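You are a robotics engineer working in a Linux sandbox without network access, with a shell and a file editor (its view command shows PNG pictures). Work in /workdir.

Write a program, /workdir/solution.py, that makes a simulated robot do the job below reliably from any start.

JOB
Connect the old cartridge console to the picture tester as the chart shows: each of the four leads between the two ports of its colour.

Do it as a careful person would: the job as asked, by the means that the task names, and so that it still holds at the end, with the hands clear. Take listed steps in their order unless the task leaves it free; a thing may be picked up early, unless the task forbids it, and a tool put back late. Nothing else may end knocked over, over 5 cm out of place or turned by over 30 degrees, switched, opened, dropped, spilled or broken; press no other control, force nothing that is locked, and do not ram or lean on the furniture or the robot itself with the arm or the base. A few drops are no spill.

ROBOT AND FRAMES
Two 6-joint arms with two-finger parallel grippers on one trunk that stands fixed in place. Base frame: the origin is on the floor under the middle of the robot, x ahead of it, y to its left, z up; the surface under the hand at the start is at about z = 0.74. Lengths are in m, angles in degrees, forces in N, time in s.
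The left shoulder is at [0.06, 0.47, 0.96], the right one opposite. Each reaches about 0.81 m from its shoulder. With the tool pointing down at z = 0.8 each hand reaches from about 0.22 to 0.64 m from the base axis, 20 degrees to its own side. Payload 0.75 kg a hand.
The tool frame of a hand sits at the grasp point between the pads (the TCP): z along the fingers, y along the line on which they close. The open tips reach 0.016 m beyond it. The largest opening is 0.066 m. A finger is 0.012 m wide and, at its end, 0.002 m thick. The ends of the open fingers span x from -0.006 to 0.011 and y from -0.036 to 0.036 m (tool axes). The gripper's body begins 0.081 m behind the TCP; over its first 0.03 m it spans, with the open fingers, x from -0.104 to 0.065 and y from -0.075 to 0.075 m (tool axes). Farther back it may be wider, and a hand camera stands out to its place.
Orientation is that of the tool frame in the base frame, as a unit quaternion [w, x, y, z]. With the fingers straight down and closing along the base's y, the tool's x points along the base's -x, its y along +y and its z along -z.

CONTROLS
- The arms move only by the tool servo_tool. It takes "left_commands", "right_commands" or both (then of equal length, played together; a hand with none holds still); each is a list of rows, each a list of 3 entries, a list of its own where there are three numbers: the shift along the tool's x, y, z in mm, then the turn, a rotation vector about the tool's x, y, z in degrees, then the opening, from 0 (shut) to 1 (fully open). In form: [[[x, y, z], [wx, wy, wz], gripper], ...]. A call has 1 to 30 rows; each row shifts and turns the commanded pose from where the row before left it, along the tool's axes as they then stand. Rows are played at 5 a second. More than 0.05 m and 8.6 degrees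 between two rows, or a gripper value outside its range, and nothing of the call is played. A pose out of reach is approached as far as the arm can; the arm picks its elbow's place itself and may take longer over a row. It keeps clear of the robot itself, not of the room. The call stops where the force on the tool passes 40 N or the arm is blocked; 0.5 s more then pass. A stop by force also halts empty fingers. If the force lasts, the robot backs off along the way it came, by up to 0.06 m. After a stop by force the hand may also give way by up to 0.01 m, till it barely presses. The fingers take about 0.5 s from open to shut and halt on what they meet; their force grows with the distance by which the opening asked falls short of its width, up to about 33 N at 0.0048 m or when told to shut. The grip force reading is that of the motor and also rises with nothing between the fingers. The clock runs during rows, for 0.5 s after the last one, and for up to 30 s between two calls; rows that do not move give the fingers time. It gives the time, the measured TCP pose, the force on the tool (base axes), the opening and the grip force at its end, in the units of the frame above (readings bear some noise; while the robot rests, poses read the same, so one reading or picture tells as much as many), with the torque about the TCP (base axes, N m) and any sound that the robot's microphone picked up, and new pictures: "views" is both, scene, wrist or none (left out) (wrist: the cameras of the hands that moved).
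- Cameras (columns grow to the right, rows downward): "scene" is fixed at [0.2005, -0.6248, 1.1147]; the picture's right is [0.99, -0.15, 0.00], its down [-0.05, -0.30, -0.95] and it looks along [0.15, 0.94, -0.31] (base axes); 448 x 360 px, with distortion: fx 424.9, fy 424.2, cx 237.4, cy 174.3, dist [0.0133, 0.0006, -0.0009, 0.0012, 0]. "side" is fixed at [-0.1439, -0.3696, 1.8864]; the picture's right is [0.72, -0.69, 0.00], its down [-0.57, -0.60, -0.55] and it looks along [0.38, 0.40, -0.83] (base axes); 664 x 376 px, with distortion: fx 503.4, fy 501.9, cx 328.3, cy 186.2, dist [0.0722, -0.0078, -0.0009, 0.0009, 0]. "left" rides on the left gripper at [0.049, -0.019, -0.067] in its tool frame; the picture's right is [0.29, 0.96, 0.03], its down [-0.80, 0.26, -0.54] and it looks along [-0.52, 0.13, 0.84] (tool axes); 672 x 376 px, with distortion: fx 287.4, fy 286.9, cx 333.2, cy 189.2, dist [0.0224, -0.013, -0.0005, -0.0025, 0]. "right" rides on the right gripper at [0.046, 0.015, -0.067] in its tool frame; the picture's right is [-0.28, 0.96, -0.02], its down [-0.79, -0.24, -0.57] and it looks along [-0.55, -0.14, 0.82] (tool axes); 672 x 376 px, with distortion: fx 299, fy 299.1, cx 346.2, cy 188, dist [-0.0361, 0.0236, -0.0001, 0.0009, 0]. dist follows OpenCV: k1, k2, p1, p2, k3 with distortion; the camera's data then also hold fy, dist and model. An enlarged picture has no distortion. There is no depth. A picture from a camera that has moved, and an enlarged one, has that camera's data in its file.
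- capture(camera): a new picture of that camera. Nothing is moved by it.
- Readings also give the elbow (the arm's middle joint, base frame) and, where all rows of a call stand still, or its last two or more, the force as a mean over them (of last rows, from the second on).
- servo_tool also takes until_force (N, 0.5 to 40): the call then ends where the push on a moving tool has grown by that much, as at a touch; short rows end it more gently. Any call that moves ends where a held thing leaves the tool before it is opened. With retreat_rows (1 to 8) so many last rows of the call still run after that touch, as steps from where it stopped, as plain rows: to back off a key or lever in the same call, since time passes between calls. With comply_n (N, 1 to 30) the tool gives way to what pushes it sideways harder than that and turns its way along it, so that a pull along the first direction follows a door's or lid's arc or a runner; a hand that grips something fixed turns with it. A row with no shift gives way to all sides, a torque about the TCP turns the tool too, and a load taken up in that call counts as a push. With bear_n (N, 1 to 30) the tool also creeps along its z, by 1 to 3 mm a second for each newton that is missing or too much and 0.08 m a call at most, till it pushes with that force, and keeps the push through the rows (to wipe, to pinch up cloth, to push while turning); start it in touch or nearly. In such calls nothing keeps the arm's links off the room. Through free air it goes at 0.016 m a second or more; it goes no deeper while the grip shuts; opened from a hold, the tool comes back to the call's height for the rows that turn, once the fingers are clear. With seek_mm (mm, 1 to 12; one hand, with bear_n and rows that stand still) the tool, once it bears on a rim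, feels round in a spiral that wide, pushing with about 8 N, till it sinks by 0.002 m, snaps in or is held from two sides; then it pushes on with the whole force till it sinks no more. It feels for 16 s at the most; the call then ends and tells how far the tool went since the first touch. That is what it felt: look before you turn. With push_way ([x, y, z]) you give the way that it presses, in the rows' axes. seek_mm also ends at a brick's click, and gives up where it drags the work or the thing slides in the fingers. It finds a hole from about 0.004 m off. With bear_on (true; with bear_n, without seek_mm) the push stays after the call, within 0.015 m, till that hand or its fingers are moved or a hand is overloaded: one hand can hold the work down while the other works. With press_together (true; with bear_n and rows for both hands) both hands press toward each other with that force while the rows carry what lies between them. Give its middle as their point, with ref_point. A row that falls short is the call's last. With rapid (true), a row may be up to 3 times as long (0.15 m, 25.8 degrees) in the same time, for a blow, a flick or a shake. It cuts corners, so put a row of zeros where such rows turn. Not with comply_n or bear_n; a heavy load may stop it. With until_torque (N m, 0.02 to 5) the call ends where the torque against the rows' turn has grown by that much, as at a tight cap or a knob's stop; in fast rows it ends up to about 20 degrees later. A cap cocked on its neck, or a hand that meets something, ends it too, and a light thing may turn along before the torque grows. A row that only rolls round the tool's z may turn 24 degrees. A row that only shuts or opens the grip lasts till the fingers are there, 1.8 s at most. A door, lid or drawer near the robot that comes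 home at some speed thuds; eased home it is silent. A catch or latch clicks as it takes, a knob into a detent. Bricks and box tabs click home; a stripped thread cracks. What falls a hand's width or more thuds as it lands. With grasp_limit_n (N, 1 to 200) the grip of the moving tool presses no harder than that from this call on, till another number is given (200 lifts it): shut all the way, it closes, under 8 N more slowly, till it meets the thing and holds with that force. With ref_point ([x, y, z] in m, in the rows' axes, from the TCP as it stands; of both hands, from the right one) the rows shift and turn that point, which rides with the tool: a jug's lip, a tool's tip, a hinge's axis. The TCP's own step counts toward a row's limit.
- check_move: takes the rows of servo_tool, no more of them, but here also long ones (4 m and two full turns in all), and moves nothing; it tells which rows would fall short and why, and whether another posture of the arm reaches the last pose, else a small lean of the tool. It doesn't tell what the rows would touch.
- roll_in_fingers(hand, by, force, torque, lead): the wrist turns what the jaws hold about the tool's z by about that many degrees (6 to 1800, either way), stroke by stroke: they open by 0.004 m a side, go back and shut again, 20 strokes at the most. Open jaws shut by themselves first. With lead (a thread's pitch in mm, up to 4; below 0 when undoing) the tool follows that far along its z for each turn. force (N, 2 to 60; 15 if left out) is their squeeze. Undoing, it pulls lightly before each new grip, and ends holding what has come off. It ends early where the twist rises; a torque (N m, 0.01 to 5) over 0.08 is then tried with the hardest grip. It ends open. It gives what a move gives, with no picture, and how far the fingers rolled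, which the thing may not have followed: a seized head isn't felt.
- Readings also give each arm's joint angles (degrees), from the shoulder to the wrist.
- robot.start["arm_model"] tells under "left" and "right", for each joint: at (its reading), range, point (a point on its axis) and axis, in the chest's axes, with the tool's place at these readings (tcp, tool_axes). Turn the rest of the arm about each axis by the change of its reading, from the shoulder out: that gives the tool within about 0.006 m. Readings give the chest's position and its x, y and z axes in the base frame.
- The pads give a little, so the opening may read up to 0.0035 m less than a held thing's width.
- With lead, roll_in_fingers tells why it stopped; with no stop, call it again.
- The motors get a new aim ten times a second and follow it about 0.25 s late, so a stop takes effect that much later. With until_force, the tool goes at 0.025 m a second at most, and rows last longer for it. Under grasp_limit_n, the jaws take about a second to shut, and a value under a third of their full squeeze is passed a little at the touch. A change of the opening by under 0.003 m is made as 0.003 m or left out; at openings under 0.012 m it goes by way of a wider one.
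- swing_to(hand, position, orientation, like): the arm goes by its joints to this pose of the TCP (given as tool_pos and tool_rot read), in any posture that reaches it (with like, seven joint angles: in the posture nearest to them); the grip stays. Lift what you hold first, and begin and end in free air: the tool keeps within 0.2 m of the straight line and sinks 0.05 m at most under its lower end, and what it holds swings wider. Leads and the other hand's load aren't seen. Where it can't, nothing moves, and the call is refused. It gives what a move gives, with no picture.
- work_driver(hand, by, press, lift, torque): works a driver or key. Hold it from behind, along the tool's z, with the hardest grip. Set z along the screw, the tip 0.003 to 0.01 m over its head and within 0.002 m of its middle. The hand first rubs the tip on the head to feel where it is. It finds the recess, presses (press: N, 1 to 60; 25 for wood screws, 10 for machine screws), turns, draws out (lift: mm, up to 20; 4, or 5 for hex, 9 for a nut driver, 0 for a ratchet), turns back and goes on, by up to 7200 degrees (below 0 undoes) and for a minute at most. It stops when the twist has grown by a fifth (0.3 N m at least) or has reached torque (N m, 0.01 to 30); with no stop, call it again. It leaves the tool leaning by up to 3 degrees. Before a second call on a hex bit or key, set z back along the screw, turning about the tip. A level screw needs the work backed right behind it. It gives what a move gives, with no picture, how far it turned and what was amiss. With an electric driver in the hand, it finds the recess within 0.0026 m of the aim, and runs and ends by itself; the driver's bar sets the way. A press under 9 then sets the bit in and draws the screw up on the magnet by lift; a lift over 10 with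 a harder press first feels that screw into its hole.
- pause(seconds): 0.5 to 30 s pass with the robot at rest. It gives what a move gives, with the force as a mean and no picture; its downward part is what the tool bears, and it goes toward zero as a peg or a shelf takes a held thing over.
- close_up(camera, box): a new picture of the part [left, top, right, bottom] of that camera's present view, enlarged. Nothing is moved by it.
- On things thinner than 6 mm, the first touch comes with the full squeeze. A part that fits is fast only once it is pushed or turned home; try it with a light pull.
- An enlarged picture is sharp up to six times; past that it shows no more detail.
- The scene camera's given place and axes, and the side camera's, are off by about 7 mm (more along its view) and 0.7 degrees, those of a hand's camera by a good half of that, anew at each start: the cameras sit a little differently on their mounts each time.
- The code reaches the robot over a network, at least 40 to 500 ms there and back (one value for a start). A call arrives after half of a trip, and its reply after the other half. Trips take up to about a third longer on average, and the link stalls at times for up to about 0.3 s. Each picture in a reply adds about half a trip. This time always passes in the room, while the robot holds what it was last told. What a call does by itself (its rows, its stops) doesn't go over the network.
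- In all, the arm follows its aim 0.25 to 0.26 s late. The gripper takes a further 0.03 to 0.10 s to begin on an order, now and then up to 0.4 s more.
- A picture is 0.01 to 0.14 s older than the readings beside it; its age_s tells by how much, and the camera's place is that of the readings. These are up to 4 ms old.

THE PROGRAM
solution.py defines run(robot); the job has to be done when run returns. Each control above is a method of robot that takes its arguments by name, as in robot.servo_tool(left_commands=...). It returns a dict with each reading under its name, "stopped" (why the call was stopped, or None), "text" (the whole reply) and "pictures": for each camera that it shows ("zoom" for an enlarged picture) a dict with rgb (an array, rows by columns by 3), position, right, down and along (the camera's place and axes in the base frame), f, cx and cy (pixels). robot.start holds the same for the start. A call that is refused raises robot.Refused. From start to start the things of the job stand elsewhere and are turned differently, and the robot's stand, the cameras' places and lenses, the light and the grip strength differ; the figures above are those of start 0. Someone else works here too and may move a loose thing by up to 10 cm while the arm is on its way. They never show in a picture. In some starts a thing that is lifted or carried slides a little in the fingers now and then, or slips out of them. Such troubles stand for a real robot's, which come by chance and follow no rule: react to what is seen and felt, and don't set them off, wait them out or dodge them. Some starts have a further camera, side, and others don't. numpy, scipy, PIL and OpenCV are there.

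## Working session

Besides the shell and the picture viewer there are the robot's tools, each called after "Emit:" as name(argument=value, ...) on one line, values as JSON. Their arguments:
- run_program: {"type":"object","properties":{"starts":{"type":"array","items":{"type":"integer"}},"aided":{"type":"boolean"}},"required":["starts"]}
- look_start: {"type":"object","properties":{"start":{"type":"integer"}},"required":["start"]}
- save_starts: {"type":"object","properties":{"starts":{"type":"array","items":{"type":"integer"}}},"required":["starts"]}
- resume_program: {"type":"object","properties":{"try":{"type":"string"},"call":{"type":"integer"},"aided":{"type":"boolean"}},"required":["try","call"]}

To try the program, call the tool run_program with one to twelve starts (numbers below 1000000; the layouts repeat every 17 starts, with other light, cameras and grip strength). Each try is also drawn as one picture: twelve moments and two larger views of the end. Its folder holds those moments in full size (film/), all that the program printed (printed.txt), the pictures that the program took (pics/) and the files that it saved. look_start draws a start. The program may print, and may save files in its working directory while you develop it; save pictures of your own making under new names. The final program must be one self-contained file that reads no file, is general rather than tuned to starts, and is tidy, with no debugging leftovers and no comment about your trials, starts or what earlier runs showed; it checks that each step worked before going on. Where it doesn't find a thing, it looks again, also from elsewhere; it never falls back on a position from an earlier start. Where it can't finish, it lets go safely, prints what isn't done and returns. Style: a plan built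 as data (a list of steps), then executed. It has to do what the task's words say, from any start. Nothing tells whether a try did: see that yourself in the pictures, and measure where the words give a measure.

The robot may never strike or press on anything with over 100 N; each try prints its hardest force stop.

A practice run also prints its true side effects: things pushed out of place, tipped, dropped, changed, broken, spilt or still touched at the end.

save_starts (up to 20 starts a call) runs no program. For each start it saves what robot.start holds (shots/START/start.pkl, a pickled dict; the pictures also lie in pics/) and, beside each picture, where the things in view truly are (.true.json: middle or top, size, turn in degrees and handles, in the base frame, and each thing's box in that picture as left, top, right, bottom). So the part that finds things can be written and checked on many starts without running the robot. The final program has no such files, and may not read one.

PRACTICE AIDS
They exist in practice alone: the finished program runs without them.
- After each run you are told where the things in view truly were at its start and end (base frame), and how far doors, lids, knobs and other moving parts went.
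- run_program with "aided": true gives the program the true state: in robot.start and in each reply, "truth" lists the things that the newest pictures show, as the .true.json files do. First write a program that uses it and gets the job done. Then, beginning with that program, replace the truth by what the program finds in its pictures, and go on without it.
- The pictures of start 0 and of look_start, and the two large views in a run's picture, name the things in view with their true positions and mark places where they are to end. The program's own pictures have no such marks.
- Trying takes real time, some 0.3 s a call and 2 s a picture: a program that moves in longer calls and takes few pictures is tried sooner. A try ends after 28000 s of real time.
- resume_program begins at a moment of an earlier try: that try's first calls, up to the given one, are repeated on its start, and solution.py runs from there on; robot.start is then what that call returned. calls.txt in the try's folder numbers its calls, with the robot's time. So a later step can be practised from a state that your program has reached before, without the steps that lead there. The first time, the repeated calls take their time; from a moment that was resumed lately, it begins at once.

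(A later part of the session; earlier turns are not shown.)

```bash
cd /workdir && ls && wc -l src/* && cat src/a_head.py src/d_hand.py
```

```text
__pycache__
an1.py
an10.py
an11.py
an12.py
an13.py
an14.py
an15.py
an2.py
an3.py
an4.py
an5.py
an6.py
an7.py
an8.py
an8b.py
an9.py
dev
dump.py
ed.py
lib.py
mk.sh
mont.py
pick.py
pics
rep.py
runs
sheet.py
shots
show.py
solution.py
src
src_v1
src_v2
src_v3
src_v4
src_v5
start0
t1.py
t10.py
t11.py
t12.py
t13.py
t14.py
t15.py
t16.py
t17.py
t18.py
t19.py
t2.py
t20.py
t21.py
t22.py
t23.py
t23b.py
t24.py
t25.py
t26.py
t27.py
t28.py
t29.py
t3.py
t30.py
t31.py
t32.py
t33.py
t34.py
t4.py
t5.py
t6.py
t7.py
t8.py
t9.py
v
var.sh
  204 src/a_head.py
  204 src/b_vision.py
  170 src/c_find.py
  206 src/d_hand.py
   46 src/dv.py
  467 src/e_job.py
   45 src/f_run.py
   80 src/spy.py
 1422 total
"""Connect the cartridge console to the picture tester with the four coloured leads.

The right hand serves the tester and the left hand the console. A hand measures fingertips, plug
and port with its own camera, so the errors of the arm's readings cancel out.
Lengths are in metres unless multiplied by MM.
"""
import re
from collections import namedtuple
from contextlib import suppress
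from itertools import combinations, islice, product

import cv2
import numpy as np
from scipy.ndimage import maximum_filter1d, median_filter
from scipy.spatial.transform import Rotation

MM = 1e-3
X, Y, Z = np.eye(3)

HAND_FOR = {"tester": "right", "console": "left"}
# Ports along each front panel, in mm to the left of its middle.
PORTS = {"tester": {"white": 72, "red": 32, "yellow": -14, "black": -72},
         "console": {"black": 70, "yellow": 10, "white": -30, "red": -70}}
RING, RING_INSIDE, HOLE, BLACK_RING = 8.52 * MM, 5.38 * MM, 4.5 * MM, 9.02 * MM
PORT_HEIGHT = 35 * MM
# Mixes of R, G and B in which each colour is brighter than its surroundings.
CHANNEL = {"red": (1, -1, 0), "yellow": (.5, .5, -1), "white": (.1, .3, .6), "black": (-.8, -.2, 0)}

# A plug's frame lies at its shoulder, with x along the metal barrel.
RADIUS = 6.03 * MM
BARREL = dict.fromkeys(CHANNEL, 7.85 * MM) | {"black": 9.55 * MM}
PLUG_WIDTH = (7.5 * MM, 11.2 * MM)       # what the gripper may read when shut on a plug
# Distances behind the shoulder, and the plug's radius there.
PROFILE = MM * np.array([[0, 27, 31, 31.5, 41], [6.03, 6.03, 5, 4.1, 2.6]])
# Edges of a fingertip in mm: their two ends, and the side on which the finger is not.
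FINGER_EDGES = [((6, 2, 14), (10.8, 10.4, -8), (1, 1, 0)), ((5, 0.7, 16), (-5, 0.7, 16), (0, 0, 1)),
                ((-6.5, 1.3, 14), (-10.3, 1.3, -8), (-1, 0, 0))]

SURFACE = 0.74       # rough height of the table, good enough to aim a camera
TILT = 35            # lean of the hand over a plug, at which its camera sees the port
# Places of a plug's tip in mm from its port: on the way there, with the port in view, and to try for its mouth.
FAR, MIDWAY, NEAR = (-30, 0, 70), (-20, 0, 35), (-11, 0, 14)
MOUTH_SPOTS = [(0, -0.7), (0, -0.7), (0, -1.7), (0, 0.3), (0, -0.7)]
ROLL, TWIST = 9, 12  # degrees by which a plug is rocked to work it into its port
PLUG_OPENING, SNUG_OPENING = 0.36, 0.21
SPRING = np.array([0.008, 0.015, 0, 0, 0, 0.25])      # how far a plug may shift and turn when it is put down
TRAVEL_HEIGHT = 0.86
PUSH = 9             # N, about what a device bears before it slides
STROKES, TRIES, ROUNDS = 20, 3, 2


class Setback(Exception):
    """A step did not work out and may be tried again."""


# ---------------------------------------------------------------- geometry

def unit(v):
    return v / np.linalg.norm(v, axis=-1, keepdims=True)


def rotation(vector):
    return cv2.Rodrigues(np.array(vector, float))[0]


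def turn(axis, degrees):
    return rotation(axis * np.radians(degrees))


def rotation_vector(R):
    return Rotation.from_matrix(R).as_rotvec()


def angle_about(axis, a, b):
    """The turn about axis, in radians, that carries direction a to direction b."""
    return np.arctan2(axis @ np.cross(a, b), a @ b - (a @ axis) * (b @ axis))


class Pose:
    """A frame: its origin p and its axes, the columns of R."""

    def __init__(self, p=(0, 0, 0), R=np.eye(3)):
        self.p, self.R = np.array(p, float), R

    def __matmul__(self, other):
        return Pose(self.at(other.p), self.R @ other.R)

    def at(self, points):
        return self.p + np.asarray(points) @ self.R.T

    def local(self, points):
        return (np.asarray(points) - self.p) @ self.R

    def inverse(self):
        return Pose(-self.p @ self.R, self.R.T)

    def moved(self, shift, spin=(0, 0, 0)):
        return Pose(self.p + shift, rotation(spin) @ self.R)

    def way_to(self, other):
        return np.r_[other.p - self.p, rotation_vector(other.R @ self.R.T)]

    def level(self):
        """The upright frame with the same origin and heading."""
        return Pose(self.p, rotation(Z * angle_about(Z, X, self.R[:, 0])))


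class Chain:
    """Kinematics of one arm, with the elbow up. bend, 1 or -1, is the way in which the wrist is bent."""

    JOINTS = [0, 1, 3, 4, 5, 6]

    def __init__(self, model, chest):
        self.home = np.radians(model["at"])[self.JOINTS]
        self.limits = np.array(model["range"])[self.JOINTS]
        self.axes = unit(np.array(model["axis"], float)[self.JOINTS])
        self.points = np.array(model["point"])[self.JOINTS] + chest
        self.tool = Pose(model["tcp"] + chest, rotation(rotation_vector(np.transpose(model["tool_axes"]))))
        self.zero = self.posture(np.zeros(6))

    def posture(self, q):
        """The tool's pose, the joints' axes and a point on each."""
        link, axes, points = Pose(), [], []
        for axis, point, angle in zip(self.axes, self.points, q - self.home):
            axes.append(link.R @ axis)
            points.append(link.at(point))
            R = rotation(axis * angle)
            link = link @ Pose(point - R @ point, R)
        return link @ self.tool, np.array(axes), np.array(points)

    def pose(self, q):
        return self.posture(q)[0]

    def jacobian(self, q, point):
        """Shift and turn of a point of the tool for each radian of each joint."""
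        tool, axes, points = self.posture(q)
        return np.c_[np.cross(axes, tool.at(point) - points), axes].T

    def joints(self, pose, bend):
        """Joint angles for a pose; beyond reach, those of the stretched arm."""
        tool, axes, (base, shoulder, elbow, _, wrist, _) = self.zero
        goal = pose.at(tool.local(wrist))
        q = np.zeros(6)
        q[0] = angle_about(axes[0], wrist - base, goal - base)
        span = rotation(-axes[0] * q[0]) @ (goal - base) + base - shoulder
        upper, fore = elbow - shoulder, wrist - elbow
        cosine = (span @ span - upper @ upper - fore @ fore) / (2 * np.linalg.norm(upper) * np.linalg.norm(fore))
        q[2] = np.arccos(np.clip(cosine, -1, 1)) - angle_about(axes[2], upper, fore)
        q[1] = angle_about(axes[1], upper + rotation(axes[2] * q[2]) @ fore, span)
        rest = pose.R @ tool.R.T
        for axis, angle in zip(axes[:3], q):
            rest = rotation(-axis * angle) @ rest
        q[4] = bend * np.arccos(np.clip(axes[5] @ rest @ axes[5], -1, 1))
        q[3] = angle_about(axes[3], rotation(axes[4] * q[4]) @ axes[5], rest @ axes[5])
        rest = rotation(-axes[4] * q[4]) @ rotation(-axes[3] * q[3]) @ rest
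        q[5] = angle_about(axes[5], axes[4], rest @ axes[4])
        return q

    def leeway(self, way, bends=(1, -1)):
        """Degrees left, on a way through poses, to a joint's limit, a straight elbow or a straight wrist."""
        def left(bend):
            q = np.degrees(np.unwrap([self.joints(pose, bend) for pose in way], axis=0))
            room = np.minimum(q - self.limits[:, 0], self.limits[:, 1] - q)
            room[:, [3, 5]] *= np.abs(np.sin(np.radians(q[:, [4]])))
            return min(room.min(), q[:, 2].min() - 20, np.abs(q[:, 4]).min() - 6)
        return max(map(left, bends))


# Boxes round the parts of a hand in the tool frame: three for the fingers, then rail, camera, motor and wrist.
HAND_BOXES = MM * np.array([[(-6, -15, -15), (6, 15, 16)], [(-17, -26, -45), (17, 26, -15)],
                            [(-27, -38, -67), (27, 38, -45)], [(-30, -76, -95), (30, 76, -67)],
                            [(30, -30, -105), (69, 30, -64)], [(-108, -25, -130), (-30, 25, -92)],
                            [(-35, -40, -240), (35, 40, -95)]])
HAND_POINTS = np.array([point for box in HAND_BOXES for point in
                        product(*(np.linspace(low, high, int((high - low) / 0.04) + 2) for low, high in box.T))])
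FINGERTIP = Z * 16 * MM
PLATE_EDGE = 0.18
ROBOT_PLATE = np.array([[(-1, -1, 0), (PLATE_EDGE, 1, 0.838)]])
# Boxes in the frame of a device's panel: its body first, then the chart behind it and the cartridge.
CHART = [(160, -110, -100), (300, 110, 250)]
BOXES = {"tester": MM * np.array([[(0, -107, -100), (103, 107, 48)], CHART]),
         "console": MM * np.array([[(0, -107, -100), (103, 107, 27)], CHART, [(66, -49, 0), (82, 49, 57)]])}
PLUG_BOX = MM * np.array([[(-45, -3, -100), (0, 3, 3)]])


def distance(points, boxes):
    """The least distance between points and boxes, negative if a point is inside."""
    beyond = np.maximum(boxes[:, :1] - points, points - boxes[:, 1:])
    return np.min(np.linalg.norm(np.maximum(beyond, 0), axis=-1) + np.minimum(beyond.max(-1), 0))


def facing(heading, tilt):
    """The tool's axes with its camera side toward the heading and its fingers tilted that way."""
    return turn(Z, heading) @ turn(Y, -tilt) @ turn(X, 180)


def grip_pose(tilt, roll=0, flip=0):
    """The tool's pose in the frame of a plug that it takes from the table."""
    R = facing(0, tilt) @ turn(Z, flip)
    corners = MM * np.array([[-6, 0, 16], [6, 0, 16]]) @ R.T
    place = [-12 * MM - corners[:, 0].max(), 0, -RADIUS - corners[:, 2].min()]
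    return Pose(R=turn(X, roll)) @ Pose(place, R)


# ---------------------------------------------------------------- moving a hand

def raised(pose):
    """The pose, lifted if need be till the gripper clears the devices and the robot's plate."""
    return pose.moved(Z * max(0, TRAVEL_HEIGHT - pose.at(HAND_POINTS)[:, 2].min()))


class Hand:
    """One arm with its gripper and camera. aim is the commanded pose, pose the measured one."""

    STIFFNESS = np.array([64, 240, 250, 62, 110, 8])                # N m / rad
    PLAY = np.radians([0.15, 0.55, 0.35, 0.2, 0.2, 0.2])            # lag of a joint from friction
    SAG = np.radians([0, 1, 0.4, 0, 0, 0])                          # and from the arm's weight

    def __init__(self, robot, side):
        self.robot, self.side = robot, side
        self.outward = 1 if side == "left" else -1
        self.chain = Chain(robot.start["arm_model"][side], np.array(robot.start["chest position"]))
        self.mount = np.zeros(3)
        self.opening = 1.0
        self.sounds = ""
        self.lag = np.zeros(6)
        self.read(robot.start)
        self.aim = self.pose
        self.view = Picture(robot.start["pictures"][side], self.mount)
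        self.view.camera = self.pose.inverse() @ self.view.camera

    def read(self, reply):
        w, *xyz = reply[self.side + "_tool_rot"]
        self.pose = Pose(reply[self.side + "_tool_pos"], Rotation.from_quat([*xyz, w]).as_matrix())
        self.q = np.radians(reply[self.side + "_joint angles"])[Chain.JOINTS]
        self.force = np.array(reply[self.side + "_contact_force"])
        self.width = reply[self.side + "_gripper_width"]
        self.sounds += str(reply.get("heard") or "")

    def bend(self):
        return np.copysign(1, self.q[4])

    def aimed_joints(self):
        return self.chain.joints(self.aim, self.bend())

    def turned(self, pose, step):
        """The pose after the joints have turned by a little."""
        q = self.chain.joints(pose, self.bend())
        end = np.clip(q + step, *np.radians(self.chain.limits + (0.5, -0.5)).T)
        return pose.moved(*np.split(self.chain.pose(q).way_to(self.chain.pose(end)), 2))

    def relaxed(self):
        """The aim with which the hand stays where it is and presses on nothing."""
        return self.turned(self.pose, -self.SAG)

    def play(self, poses):
        """Pass through the poses, one row each."""
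        for first in range(0, len(poses), 30):
            rows = []
            for pose in poses[first:first + 30]:
                step = self.aim.inverse() @ pose
                shift, spin = np.round(step.p / MM, 1), np.round(np.degrees(rotation_vector(step.R)), 2)
                rows.append([shift.tolist(), spin.tolist(), self.opening])
                before = self.aimed_joints()
                self.aim = self.aim @ Pose(shift * MM, rotation(np.radians(spin)))
                self.lag = np.clip(self.lag + self.aimed_joints() - before, -self.PLAY, self.PLAY)
            reply = self.robot.servo_tool(**{self.side + "_commands": rows})
            self.read(reply)
            if reply["stopped"]:
                self.aim = self.pose
                raise Setback(reply["stopped"])
            gap = max(map(float, re.findall(r"short by ([\d.]+) m", reply["text"])), default=0)
            if gap > 0.003:
                self.aim = self.relaxed()
            if gap > 0.012:
                raise Setback(f"the {self.side} arm cannot get there")

    def glide(self, goal, pace=0.025, rest=0):
        way = self.aim.way_to(goal)
        count = int(max(np.linalg.norm(way[:3]) / pace, np.linalg.norm(way[3:]) / 0.12)) + 1
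        self.play([self.aim.moved(*np.split(way * (i + 1) / count, 2)) for i in range(count)] + [goal] * rest)

    def reaches(self, goal, *then, bends=(1, -1)):
        return self.chain.leeway([raised(goal), goal, *then], bends) > 6

    def swing_to(self, q):
        """Go to these joint angles, or above where they lead."""
        pose = raised(self.chain.pose(q))
        *xyz, w = Rotation.from_matrix(pose.R).as_quat().tolist()
        reply = self.robot.swing_to(hand=self.side, position=pose.p.tolist(), orientation=[w, *xyz],
                                    like=np.insert(np.degrees(q), 2, 0).tolist())
        self.lag = np.clip(q - self.q, -self.PLAY, self.PLAY)
        self.read(reply)
        self.aim = self.pose if reply["stopped"] else pose
        if reply["stopped"]:
            raise Setback(reply["stopped"])

    def travel(self, goal, *then):
        """Go up, across and down, in a posture from which the poses that follow can be reached."""
        # Bending the wrist the other way would swing a held plug wide and drag its lead.
        usual, enough = (1, 6) if self.opening else (self.bend(), 0)
        bend = max((usual, -usual), key=lambda bend: min(enough, self.chain.leeway([raised(goal), goal, *then], [bend])))
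        if raised(self.aim).p[2] > self.aim.p[2] + 0.005:
            self.glide(raised(self.aim))
        end = self.chain.joints(raised(goal), bend)
        for q in np.linspace(self.q, end, int(np.abs(end - self.q)[:5].max() / 0.6) + 2)[1:-1]:
            with suppress(self.robot.Refused):
                self.swing_to(q)
        self.swing_to(end)
        if self.aim.p[2] > goal.p[2] + 0.002:
            self.glide(goal)

    def nudge(self, point, way):
        """Shift and turn a point of the tool by a little, taking up the joints' play."""
        weights = np.repeat([1 / (0.15 * MM), 1 / np.radians(0.7)], 3)
        J = self.chain.jacobian(self.aimed_joints(), point) * weights[:, None]
        step = np.linalg.solve(J.T @ J + np.diag(0.02 / self.PLAY ** 2), J.T @ (way * weights))
        step += (np.sign(step) * self.PLAY - self.lag) * np.minimum(1, np.abs(step) / np.radians(0.1))
        self.glide(self.turned(self.aim, step))

    def give(self, point, force):
        """How far the soft joints let a point of the tool yield to a force."""
        J = self.chain.jacobian(self.q, point)[:3]
        return J / self.STIFFNESS @ J.T @ force

    def rock(self, point, shift, spin, swing):
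        """Shift and turn a point of the tool by a little, then swing to and fro about it (tool axes, degrees)."""
        # A swing of the whole arm keeps the point still only if each joint leads by its play.
        lead = float(swing[:2].any())
        middle = (self.turned(self.aim, -self.lag * lead) @ Pose(point)).moved(shift, spin)
        poses = [middle @ Pose(R=turn(swing, np.sin(phase))) @ Pose(-point) for phase in np.linspace(0, 6 * np.pi, 25)]
        steps = np.diff(np.unwrap([self.chain.joints(pose, self.bend()) for pose in poses], axis=0), axis=0)
        leads = lead * self.PLAY * np.tanh(steps / np.radians(0.05))
        self.play([poses[0], *map(self.turned, poses[1:], leads), poses[-1]])

    def settle(self, goal, part=Pose(), within=2 * MM, tries=5):
        """Bring a part of the tool to the goal by the readings; within may differ along the goal's axes."""
        for _ in range(tries):
            way = (self.pose @ part).way_to(goal)
            if np.linalg.norm(way[:3] @ goal.R / within) < 1 and np.linalg.norm(way[3:]) < np.radians(1.5):
                return
            self.nudge(part.p, way)

    def touch_down(self, goal, up=Z, above=0.014, sight=None):
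        """Sink to the goal, and on along the line of sight, till the fingers meet something. Gives the goal as felt."""
        def at_height(height):
            way = up if sight is None or height > goal.p[2] else sight
            return goal.moved(way / way[2] * (height - goal.p[2]))

        self.settle(goal.moved(up * above))
        forces = [self.force[2]]
        while self.pose.p[2] > goal.p[2] - 0.028 and len(forces) < 25:
            before = self.pose.p[2]
            self.nudge(np.zeros(3), self.pose.way_to(at_height(before - 3 * MM)))
            forces.append(self.force[2])
            say('     sink', mm(self.pose.p - goal.p), ff(self.force, 0))  #DEV
            if forces[-1] > min(forces) + (7 if before - self.pose.p[2] < 1.2 * MM else 12):
                return at_height(self.pose.p[2])
        raise Setback("the fingers do not meet anything")

    def holds_plug(self):
        return self.opening == 0 and PLUG_WIDTH[0] < self.width < PLUG_WIDTH[1]

    def grip(self, opening):
        self.opening = opening
        try:
            self.play([self.aim])
        except Setback:
            # Fingers that catch on the table stop the call, and the hand then gives way.
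            self.play([self.aim])

    def shoot(self, points=None):
        """A picture, enlarged to show just these points."""
        low, high = np.zeros(2), self.view.size
        if points is not None:
            pixels = self.view.project(self.pose.local(points))
            low = np.clip(pixels.min(0), 0, self.view.size - 64)
            high = np.clip(pixels.max(0), low + 64, self.view.size)
        reply = self.robot.close_up(camera=self.side, box=[int(value) for value in (*low, *high)])
        return Picture(reply["pictures"]["zoom"], self.mount)

    def look(self, points=None):
        picture = self.shoot(points)
        for finger in finger_hulls(self.width):
            picture.hide(self.pose.at(finger))
        return picture

    def calibrate(self):
        """Tell from the fingertips how the camera sits on its bracket."""
        picture = self.shoot()
        fingers = find_fingers(picture, self.pose, self.width)
        if fingers:
            self.mount = (self.pose.p - fingers.p) @ picture.camera.R
            self.view.camera.p = self.view.camera.at(self.mount)

    def watch(self, point, distance, heading, tilt):
        """Go where the camera has the point between the fingertips, leaning as nearly so as it can."""
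        spot = self.view.camera.p + unit(15 * MM * (X + Z) - self.view.camera.p) * distance
        for less, swerve in product((0, 10, 20, 30), (0, 25, -25, 50, -50)):
            pose = raised(Pose(point, facing(heading + swerve, tilt - less)) @ Pose(-spot))
            if self.reaches(pose):
                return self.travel(pose)
        raise Setback("no place to look from")

    def park(self):
        place = Pose([0.34, 0.52 * self.outward, 0.98], facing(90 * self.outward, 0))
        if np.linalg.norm(self.aim.way_to(place)) > 0.01:
            self.travel(place)
```

```bash
cd /workdir && cat src/e_job.py
```

```text
# ---------------------------------------------------------------- the job

def way_down(goal):
    """The poses by which a hand comes down on a lying plug and keeps it in view."""
    return [(goal @ Pose(Z * -back)).moved(Z * up) for back, up in ((0.04, 0.03), (0.02, 0.01), (0, -0.01))]


class Station:
    """One device, the hand that serves it, and what is known of its four plugs."""

    def __init__(self, robot, device):
        self.device = device
        self.hand = Hand(robot, HAND_FOR[device])
        self.other = None
        self.panel = None
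        self.lying = {}          # colour: where the plug was last seen on the table
        self.plugged = set()     # the colours whose plugs stick in their ports
        self.seated = set()      # those of them that are home
        self.carried = None      # the colour of the plug last taken
        self.held = None         # the held plug in the tool frame

    def port(self, colour):
        return self.panel @ Pose(Y * PORTS[self.device][colour] * MM)

    def lying_height(self):
        return self.panel.p[2] - PORT_HEIGHT + RADIUS

    # ------------------------------------------------------------ looking

    def see_panel(self, guess, reach):
        picture = self.hand.look()
        if self.held:
            picture.hide((self.hand.pose @ self.held).at(plug_hull(0.04)))
        panel = find_panel(picture, self.device, self.plugged, guess, reach)
        note('panel', self, picture, panel)  #DEV
        self.panel = panel or self.panel
        return panel

    def seek_panel(self):
        hand = self.hand
        middle = self.panel.p if self.panel else np.array([0.44, 0.16 * hand.outward, SURFACE + PORT_HEIGHT])
        for ahead, aside in ((0, 0), (0.03, 0.12), (0.03, -0.12), (0.1, 0), (-0.06, 0)):
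            guess = Pose(middle + (ahead, aside * hand.outward, 0))
            hand.watch(guess.p, 0.28, 0, 60)
            if not hand.mount.any() and not self.held:
                hand.calibrate()
            if hand.mount.any() and self.see_panel(guess, 0.17):
                heading = np.degrees(angle_about(Z, X, self.panel.R[:, 0]))
                hand.watch(self.panel.at(X * -0.025), 0.18, heading, 50)
                if self.see_panel(self.panel, 0.04):
                    return
        raise Setback(f"the {self.device} is not to be seen")

    def look_at_table(self):
        """A picture in which the devices and the plugs in them are disregarded."""
        picture = self.hand.look()
        for station in (self, self.other):
            picture.hide(station.panel.level().at(list(product((0.012, 0.25), (-0.095, 0.095), (-0.03, 0.045)))))
            for colour in station.plugged:
                picture.hide(station.port(colour).at(list(product((-0.04, 0), (-0.012, 0.012), (0,)))))
        return picture

    def survey(self, colours):
        """Look for plugs from above, from more places if need be. Gives the last picture."""
        hand, missing = self.hand, set(colours)
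        places = [(*self.lying[colour].p[:2], 0.27) for colour in colours if colour in self.lying]
        places += [(self.panel.p[0] + ahead, self.panel.p[1] + aside * hand.outward, 0.32)
                   for ahead, aside in ((-0.1, 0.13), (-0.1, 0.25), (-0.1, 0), (-0.18, 0.1), (-0.02, 0.2))]
        for *place, distance in places:
            centre = np.r_[place, self.lying_height()]
            hand.watch(centre, distance, 90 * hand.outward, 25)
            picture = self.look_at_table()
            for colour in sorted(missing):
                plug = find_plug(picture, colour, centre, 0.16)
                note('survey', self, picture, plug, colour)  #DEV
                if plug:
                    self.lying[colour] = plug.level()
                    missing.remove(colour)
            if not missing:
                return picture
        raise Setback(f"no {' or '.join(sorted(missing))} plug is to be seen")

    def see_lying(self, colour, reach):
        plug = self.lying[colour]
        picture = self.look_at_table()
        plug = find_plug(picture, colour, plug.p, reach, 1.05)
        note('lying', self, picture, plug, colour)  #DEV
        if not plug:
            raise Setback("the plug is not where it was")
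        self.lying[colour] = plug.level()
        return self.lying[colour], picture

    def see_held(self, colour):
        """Measure how the plug sits in the fingers."""
        hand = self.hand
        guess = hand.pose @ self.held
        picture = hand.look(guess.at(list(product((-0.016, 0.014), (-0.016, 0.016), (0,)))))
        plug = find_held(picture, colour, guess)
        note('held', self, picture, DBG['best'], colour)  #DEV
        if plug:
            self.held = hand.pose.inverse() @ plug
        return plug

    def see_port(self, colour):
        """Measure the panel again from close by."""
        hand = self.hand
        picture = hand.look(self.port(colour).at(list(product((-0.015, 0.01), (-0.075, 0.075), (0,)))))
        picture.hide((hand.pose @ self.held).at(plug_hull(0.04)))
        panel = find_port(picture, self.device, self.plugged, colour, self.panel)
        note('port', self, picture, DBG['best'], colour)  #DEV
        self.panel = panel or self.panel
        return panel

    # ------------------------------------------------------------ taking a plug

    def room(self, points):
        """The distance of points from the device and the plugs in it."""
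        plugs = [PLUG_BOX + Y * PORTS[self.device][colour] * MM for colour in self.plugged]
        return distance(self.panel.level().local(points), np.vstack([BOXES[self.device], *plugs]))

    def clearance(self, pose):
        points = pose.at(HAND_POINTS)
        body = points[HAND_POINTS[:, 2] < -0.04]
        return min(distance(body, ROBOT_PLATE) + 0.004, self.room(points), self.other.room(points))

    def working_grip(self, plug, margin):
        """A grip on a lying plug in which it can go straight to its port, if there is room for one."""
        for room, roll in product((max(margin, 0.018), margin), (0, 8, -8, 14, -14)):
            grip = grip_pose(TILT, roll)
            if self.clearance(plug @ grip) > room and self.hand.reaches(*way_down(plug @ grip), bends=[1]):
                return grip
        return None

    def any_grip(self, plug):
        """The grip with the most room round it."""
        options = []
        for tilt, roll, flip in product((0, 15, -15, 30, -30), (0, 8, -8, 16, -16, 24, -24, 30, -30), (0, 180)):
            grip = grip_pose(tilt, roll, flip)
            room = min(self.clearance(plug @ grip), 0.02) / MM
            options.append((room - 0.3 * abs(roll) - 0.1 * abs(tilt) - flip / 90, room, grip))
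        for _, room, grip in sorted(options, key=lambda option: -option[0]):
            if room > -5 and self.hand.reaches(*way_down(plug @ grip)):
                return grip
        raise Setback("there is no room to grip the plug")

    def take(self, colour, grip):
        hand = self.hand
        if self.lying[colour].p[0] < PLATE_EDGE + 0.07:
            hand.grip(PLUG_OPENING)
        hand.travel(*way_down(self.lying[colour] @ grip))
        plug, _ = self.see_lying(colour, 0.04)
        hand.settle(way_down(plug @ grip)[1], within=4 * MM)
        plug, picture = self.see_lying(colour, 0.015)
        goal = plug @ grip
        up = np.cross(plug.R[:, 0], goal.R[:, 1])
        up, slant = up * np.sign(up[2]), abs(goal.R[2, 1])
        hand.grip(PLUG_OPENING)
        goal = hand.touch_down(goal, up, sight=goal.at(FINGERTIP) - picture.camera.p)
        right, left = leads_beside(picture, colour, plug)
        say('  fingers', right, left)  #DEV
        if right or left or slant > 0.16:
            # Close in above any lead alongside, push the plug away from it, and sink again along the plug's sides.
            rise = (7.5 - 12 * slant) * MM
            hand.settle(goal.moved(up * rise), within=1.2 * MM)
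            hand.grip(SNUG_OPENING)
            hand.touch_down(goal.moved(plug.R[:, 1] * (right - left) * 4 * MM), up, rise)
        hand.glide(hand.aim.moved(hand.give(FINGERTIP, hand.force * max(0, 0.4 - 1.2 * slant))))
        note('down', self, plug @ grip, grip, colour)  #DEV
        hand.grip(0)
        note('shut', self)  #DEV
        if not hand.holds_plug():
            raise Setback("the fingers did not close on the plug alone")
        self.carried, self.held = colour, grip.inverse()
        hand.glide(hand.pose.moved(Z * 0.05 - plug.R[:, 0] * 0.01))

    def set_aside(self, colour, picture, margin):
        """Move a plug to a bare part of the table where there is room for a working grip."""
        grip = self.any_grip(self.lying[colour])
        self.take(colour, grip)
        plug = self.lying[colour]
        far = self.other.port(colour) if colour in self.other.plugged else self.other.lying.get(colour, self.other.panel)
        slack = max(0.55, np.linalg.norm(plug.p - far.p) - 0.01)

        def cost(option):
            place, clutter = option
            way = plug.way_to(place)
            drag = max(0, np.linalg.norm(place.p - far.p) - slack)
            return 2 * clutter + np.linalg.norm(way[:3]) + 0.15 * abs(way[5]) + 2 * drag

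        for place, clutter in sorted(bare_places(picture, colour, plug.p), key=cost):
            # The stiff lead takes the plug part of the way back.
            sprung = place.moved(*np.split(np.clip(place.way_to(plug) / 2, -SPRING, SPRING), 2))
            if (self.clearance(place @ grip) > 0.015 and all(self.working_grip(pose, margin) for pose in (place, sprung))
                    and self.hand.reaches(*way_down(place @ grip), bends=[self.hand.bend()])):
                break
        else:
            raise Setback("there is no bare place for the plug")
        note('lay', self, picture, place, colour, clutter)  #DEV
        self.lying[colour] = place
        self.put_down(place)

    def put_down(self, place):
        goal = place @ self.held.inverse()
        self.hand.travel(*way_down(goal)[1:])
        self.hand.touch_down(goal)
        self.let_go()

    def let_go(self):
        hand = self.hand
        hand.glide(hand.relaxed())
        hand.grip(max(hand.opening, PLUG_OPENING))
        self.held = None
        hand.glide(hand.relaxed() @ Pose(Z * -0.02))
        hand.glide(raised(hand.aim))
        hand.grip(1.0)

    def withdraw(self):
        if self.hand.opening < 1:
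            self.let_go()
        self.hand.park()

    def fetch(self, colour):
        """Get the plug into a working grip, moving it to a better place first if need be."""
        for needed, wanted in ((0.018, 0.022), (0.012, 0.03), (0.006, 0.04)):
            picture = self.survey([colour])
            grip = self.working_grip(self.lying[colour], needed)
            if grip:
                return self.take(colour, grip)
            self.set_aside(colour, picture, wanted)
        raise Setback("the plug does not stay where it can be gripped")

    # ------------------------------------------------------------ plugging it in

    def way_in(self, colour, roll):
        """The poses by which the hand brings a plug to its port."""
        port, grip = self.port(colour).level() @ Pose(R=turn(X, roll)), Pose(X * -BARREL[colour]) @ grip_pose(TILT)
        return [port @ Pose(np.multiply(place, MM)) @ grip for place in (FAR, NEAR, (18, 0, 0))]

    def best_roll(self, colour):
        """The roll about the plug that suits the arm and leaves it room to twist."""
        def margin(roll):
            way = self.way_in(colour, roll)
            twist = [self.way_in(colour, roll + more)[-1] for more in (-TWIST, 0, TWIST)]
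            leeways = [self.hand.chain.leeway(poses, [1]) for poses in ([raised(way[0]), *way], twist)]
            return np.minimum(leeways, (20, 8)).sum() - abs(roll) / 4
        return max((0, 15, -15, 25, -25, 35, -35), key=margin)

    def tip(self, colour):
        return self.held @ Pose(X * BARREL[colour])

    def offset(self, colour):
        """The plug's tip as seen from the mouth of its port."""
        return self.port(colour).local((self.hand.pose @ self.tip(colour)).p)

    def line_up(self, colour, offset, roll):
        """The pose of the plug's tip at an offset in mm from its port."""
        return self.port(colour) @ Pose(np.multiply(offset, MM), turn(X, roll))

    def present(self, colour, roll):
        """Bring the hand above a port, and see that the device is as expected."""
        self.hand.travel(*self.way_in(colour, roll))
        if not self.see_panel(self.panel, 0.12):
            self.seek_panel()
            self.hand.travel(*self.way_in(colour, roll))
            self.see_panel(self.panel, 0.03)

    def approach(self, colour, place, roll):
        """Bring the tip to a place on its way to the port, and look at the port from there."""
        self.hand.settle(self.line_up(colour, turn(X, roll) @ place, roll), self.tip(colour), MM * np.array([2, 4, 4]))
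        if not (self.see_port(colour) or self.see_panel(self.panel, 0.03)):
            raise Setback("the port is not where it was")

    def steer(self, colour, spot, roll):
        """Move the tip forward till it presses lightly, and over the panel toward a spot, in mm from the port."""
        hand, tip = self.hand, self.tip(colour)
        for _ in range(8):
            depth, *across = self.offset(colour) / MM
            push, near = -hand.force @ self.panel.R[:, 0], np.linalg.norm(across - spot) < 0.8
            if depth > 2.5 or near and push > 6 and depth > -1.5:
                break
            ahead = max(np.clip(((8 if near else 4) - push) / 3, -1, 1.5), -1.5 - depth)
            hand.nudge(tip.p, (hand.pose @ tip).way_to(self.line_up(colour, (depth + ahead, *spot), roll)))
            note('steer', self, colour)  #DEV

    def enter(self, colour, spot, roll):
        """Get the tip into the port, or onto the spot where its mouth is taken to be."""
        self.hand.settle(self.line_up(colour, (-4, *spot), roll), self.tip(colour), MM * np.array([3, 1.2, 1.2]))
        self.see_port(colour)
        for _ in range(4):
            self.steer(colour, spot, roll)
            self.see_held(colour)
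            self.see_port(colour)
            depth, *across = self.offset(colour) / MM
            if depth > 0.9 or depth > -0.3 and np.linalg.norm(across - spot) < 1:
                return True
        return False

    def has_crept(self, first):
        """Tells whether the fingers are about to slide off a plug that they first held so."""
        ahead, _, above = self.held.local(FINGERTIP)
        return ahead > -8 * MM or above > max(first.local(FINGERTIP)[2], 0) + 3 * MM

    def regrip(self, colour, depth, roll):
        """Take a fresh hold of a plug that sticks so deep in its port."""
        hand, grip = self.hand, grip_pose(TILT).moved(Z * -2 * MM)
        hand.glide(hand.relaxed())
        hand.grip(PLUG_OPENING)
        hand.settle(self.line_up(colour, (depth - BARREL[colour] / MM, 0, 0), roll) @ grip, within=1.2 * MM)
        hand.grip(0)
        note('regrip', self, hand.width)  #DEV
        self.held = grip.inverse()
        if not (hand.holds_plug() and self.see_held(colour)):
            raise Setback("the plug has slipped out of the fingers")
        self.see_port(colour)

    def swing(self, colour):
        """How to rock the plug: gently with the wrist at the mouth, then about its own axis if the arm can."""
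        hand, depth = self.hand, self.offset(colour)[0]
        twist = self.held.R[:, 0] * TWIST
        way = [hand.aim @ Pose(R=turn(twist, part)) for part in (-1, -0.5, 0, 0.5, 1)]
        if depth > 3 * MM and hand.chain.leeway(way, [hand.bend()]) > 4:
            return twist
        return Z * ROLL * (1 if depth > 2 * MM else 0.6)

    def stroke(self, colour, more, sense):
        """Push so many newtons harder and rock the plug."""
        hand = self.hand
        axis, pads = self.panel.R[:, 0], hand.pose.R[:, 1]
        pivot = self.tip(colour).at(X * -self.offset(colour)[0] / 2)
        shift = hand.give(pivot, axis * more)
        shift /= max(1, np.linalg.norm(shift) / (8 * MM))
        # The plug pivots about the line of the pads, so a shift of the hand straightens it that way.
        askew = np.cross((hand.pose @ self.held).R[:, 0], axis)
        shift += np.cross(axis, pads) * np.clip(askew @ pads, -0.12, 0.12) * 13 * MM
        with suppress(Setback):
            hand.rock(pivot, shift, (askew - pads * (askew @ pads)) / 2, self.swing(colour) * sense)

    def push_home(self, colour, spot, roll):
        """Work the plug in, as a plain push would shove the device. Tells whether it is home."""
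        hand, before, first = self.hand, self.port(colour), self.held
        wanted, pushes, depths = PUSH, [], [self.offset(colour)[0] / MM]
        for count in range(STROKES):
            pushes.append(-hand.force @ self.panel.R[:, 0])
            slid, before = before.local(self.port(colour).p)[0] > 1.2 * MM, self.port(colour)
            wanted = np.mean(pushes[-2:]) - 1 if slid else wanted + 0.4
            self.stroke(colour, np.clip((wanted - np.mean(pushes[-2:])) / 2, 0, 2 if count else 4), (-1) ** count)
            note('push %d' % count, self, colour, tdev(SPY[0], self.device))  #DEV
            if "snap" in hand.sounds:
                return True
            self.see_held(colour)
            self.see_port(colour)
            if hand.holds_plug():
                depths.append(self.offset(colour)[0] / MM)
            if depths[-1] > 3.5 and (not hand.holds_plug() or self.has_crept(first)):
                self.regrip(colour, depths[-1], roll)
                first, pushes = self.held, []
            elif not hand.holds_plug():
                raise Setback("the plug has slipped out of the fingers")
            if min(depths[-4:]) > BARREL[colour] / MM - 0.7 and count > 3:
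                return True
            depth, *across = self.offset(colour) / MM
            if depth < 2 and count > 5 or np.linalg.norm(across - spot) > np.clip(1 + depth, 1.7, 4):
                break
        return False

    def sticks(self, colour):
        depth, *across = self.offset(colour) / MM
        return depth > 3 and np.linalg.norm(across) < 4

    def back_off(self, colour):
        if np.linalg.norm(self.offset(colour)) < 0.02:
            self.hand.glide(self.hand.relaxed().moved(self.panel.R[:, 0] * -0.012), 4 * MM)

    def plug_in(self, colour, roll):
        self.present(colour, roll)
        seen = self.see_held(colour)
        note('roll', self, roll)  #DEV
        self.approach(colour, MIDWAY, roll)
        for spot in np.array(MOUTH_SPOTS):
            self.approach(colour, NEAR, roll)
            if not (self.see_held(colour) or seen) or not self.hand.holds_plug():
                raise Setback("the plug does not sit right in the fingers")
            if self.enter(colour, spot, roll) and self.push_home(colour, spot, roll):
                return
            if self.sticks(colour):
                break
            self.back_off(colour)
        raise Setback("the plug does not snap in")

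    def press_in(self, colour, roll):
        """Seat a plug that was left part of the way in."""
        self.hand.grip(PLUG_OPENING)
        self.present(colour, roll)
        self.carried, self.held = colour, grip_pose(TILT).inverse()
        self.approach(colour, MIDWAY, roll)
        self.approach(colour, NEAR, roll)
        self.regrip(colour, 5, roll)
        if not (self.sticks(colour) and self.push_home(colour, np.zeros(2), roll)):
            raise Setback("the plug does not snap in")

    def connect(self, colour):
        if colour in self.seated:
            return
        self.other.hand.park()
        self.hand.sounds, roll = "", self.best_roll(colour)
        if colour in self.plugged:
            self.press_in(colour, roll)
        else:
            self.fetch(colour)
            self.plug_in(colour, roll)
        note('seated', self, colour, tdev(SPY[0], self.device))  #DEV
        self.plugged.add(colour)
        self.seated.add(colour)
        self.let_go()

    # ------------------------------------------------------------ the other steps of the plan

    def explore(self):
        self.other.hand.park()
        self.seek_panel()

    def make_room(self):
        """Slide the device back a little if a hand with a plug would not fit between it and the robot."""
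        hand, finger = self.hand, Pose(R=facing(0, TILT)) @ Pose(MM * np.array([-6, 0, -16]))
        rear = min(self.way_in(colour, 0)[1].at(HAND_POINTS)[:, 0].min() for colour in CHANNEL)
        place = self.panel.at(X * min(PLATE_EDGE + 0.006 - rear, 0.025))
        for _ in range(2):
            short = min(self.panel.local(place)[0], 0.025)
            say('  short', short)  #DEV
            if short < 0.006:
                return
            self.other.hand.park()
            hand.travel(self.panel.level() @ Pose((-0.035, 0, 0.055)) @ finger)
            self.see_panel(self.panel, 0.03)
            hand.grip(0)
            start, goal = (self.panel.level() @ Pose((ahead, 0, -0.008)) @ finger for ahead in (-0.012, short))
            hand.settle(start)
            hand.glide(hand.aim.moved(goal.p - start.p), 3 * MM)
            hand.settle(goal, within=3 * MM, tries=2)
            note('shoved', self, ff(hand.force), tdev(SPY[0], self.device))  #DEV
            hand.settle(start, within=5 * MM)
            self.let_go()
            self.seek_panel()

    def count_plugs(self):
        self.other.hand.park()
        self.survey(set(CHANNEL) - self.plugged)

    def inspect(self):
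        """See which of the ports that were worked on have their plugs in."""
        self.explore()
        picture = self.hand.look()
        for colour in self.plugged | {self.carried} - {None}:
            verdict = looks_plugged(picture, self.device, self.panel, colour)
            if verdict is not None:
                self.plugged = self.plugged | {colour} if verdict else self.plugged - {colour}
        self.seated &= self.plugged
        say('  inspect', self.plugged)  #DEV

    def recover(self):
        """Put a held plug back unless it sticks in its port, get the hand clear and look at the device."""
        steps = [(self.withdraw,), (self.inspect,)]
        if self.held and self.hand.holds_plug() and not self.sticks(self.carried):
            steps[:0] = [(self.back_off, self.carried), (self.put_down, self.lying[self.carried])]
        for action, *arguments in steps:
            with suppress(Setback, self.hand.robot.Refused):
                action(*arguments)
```

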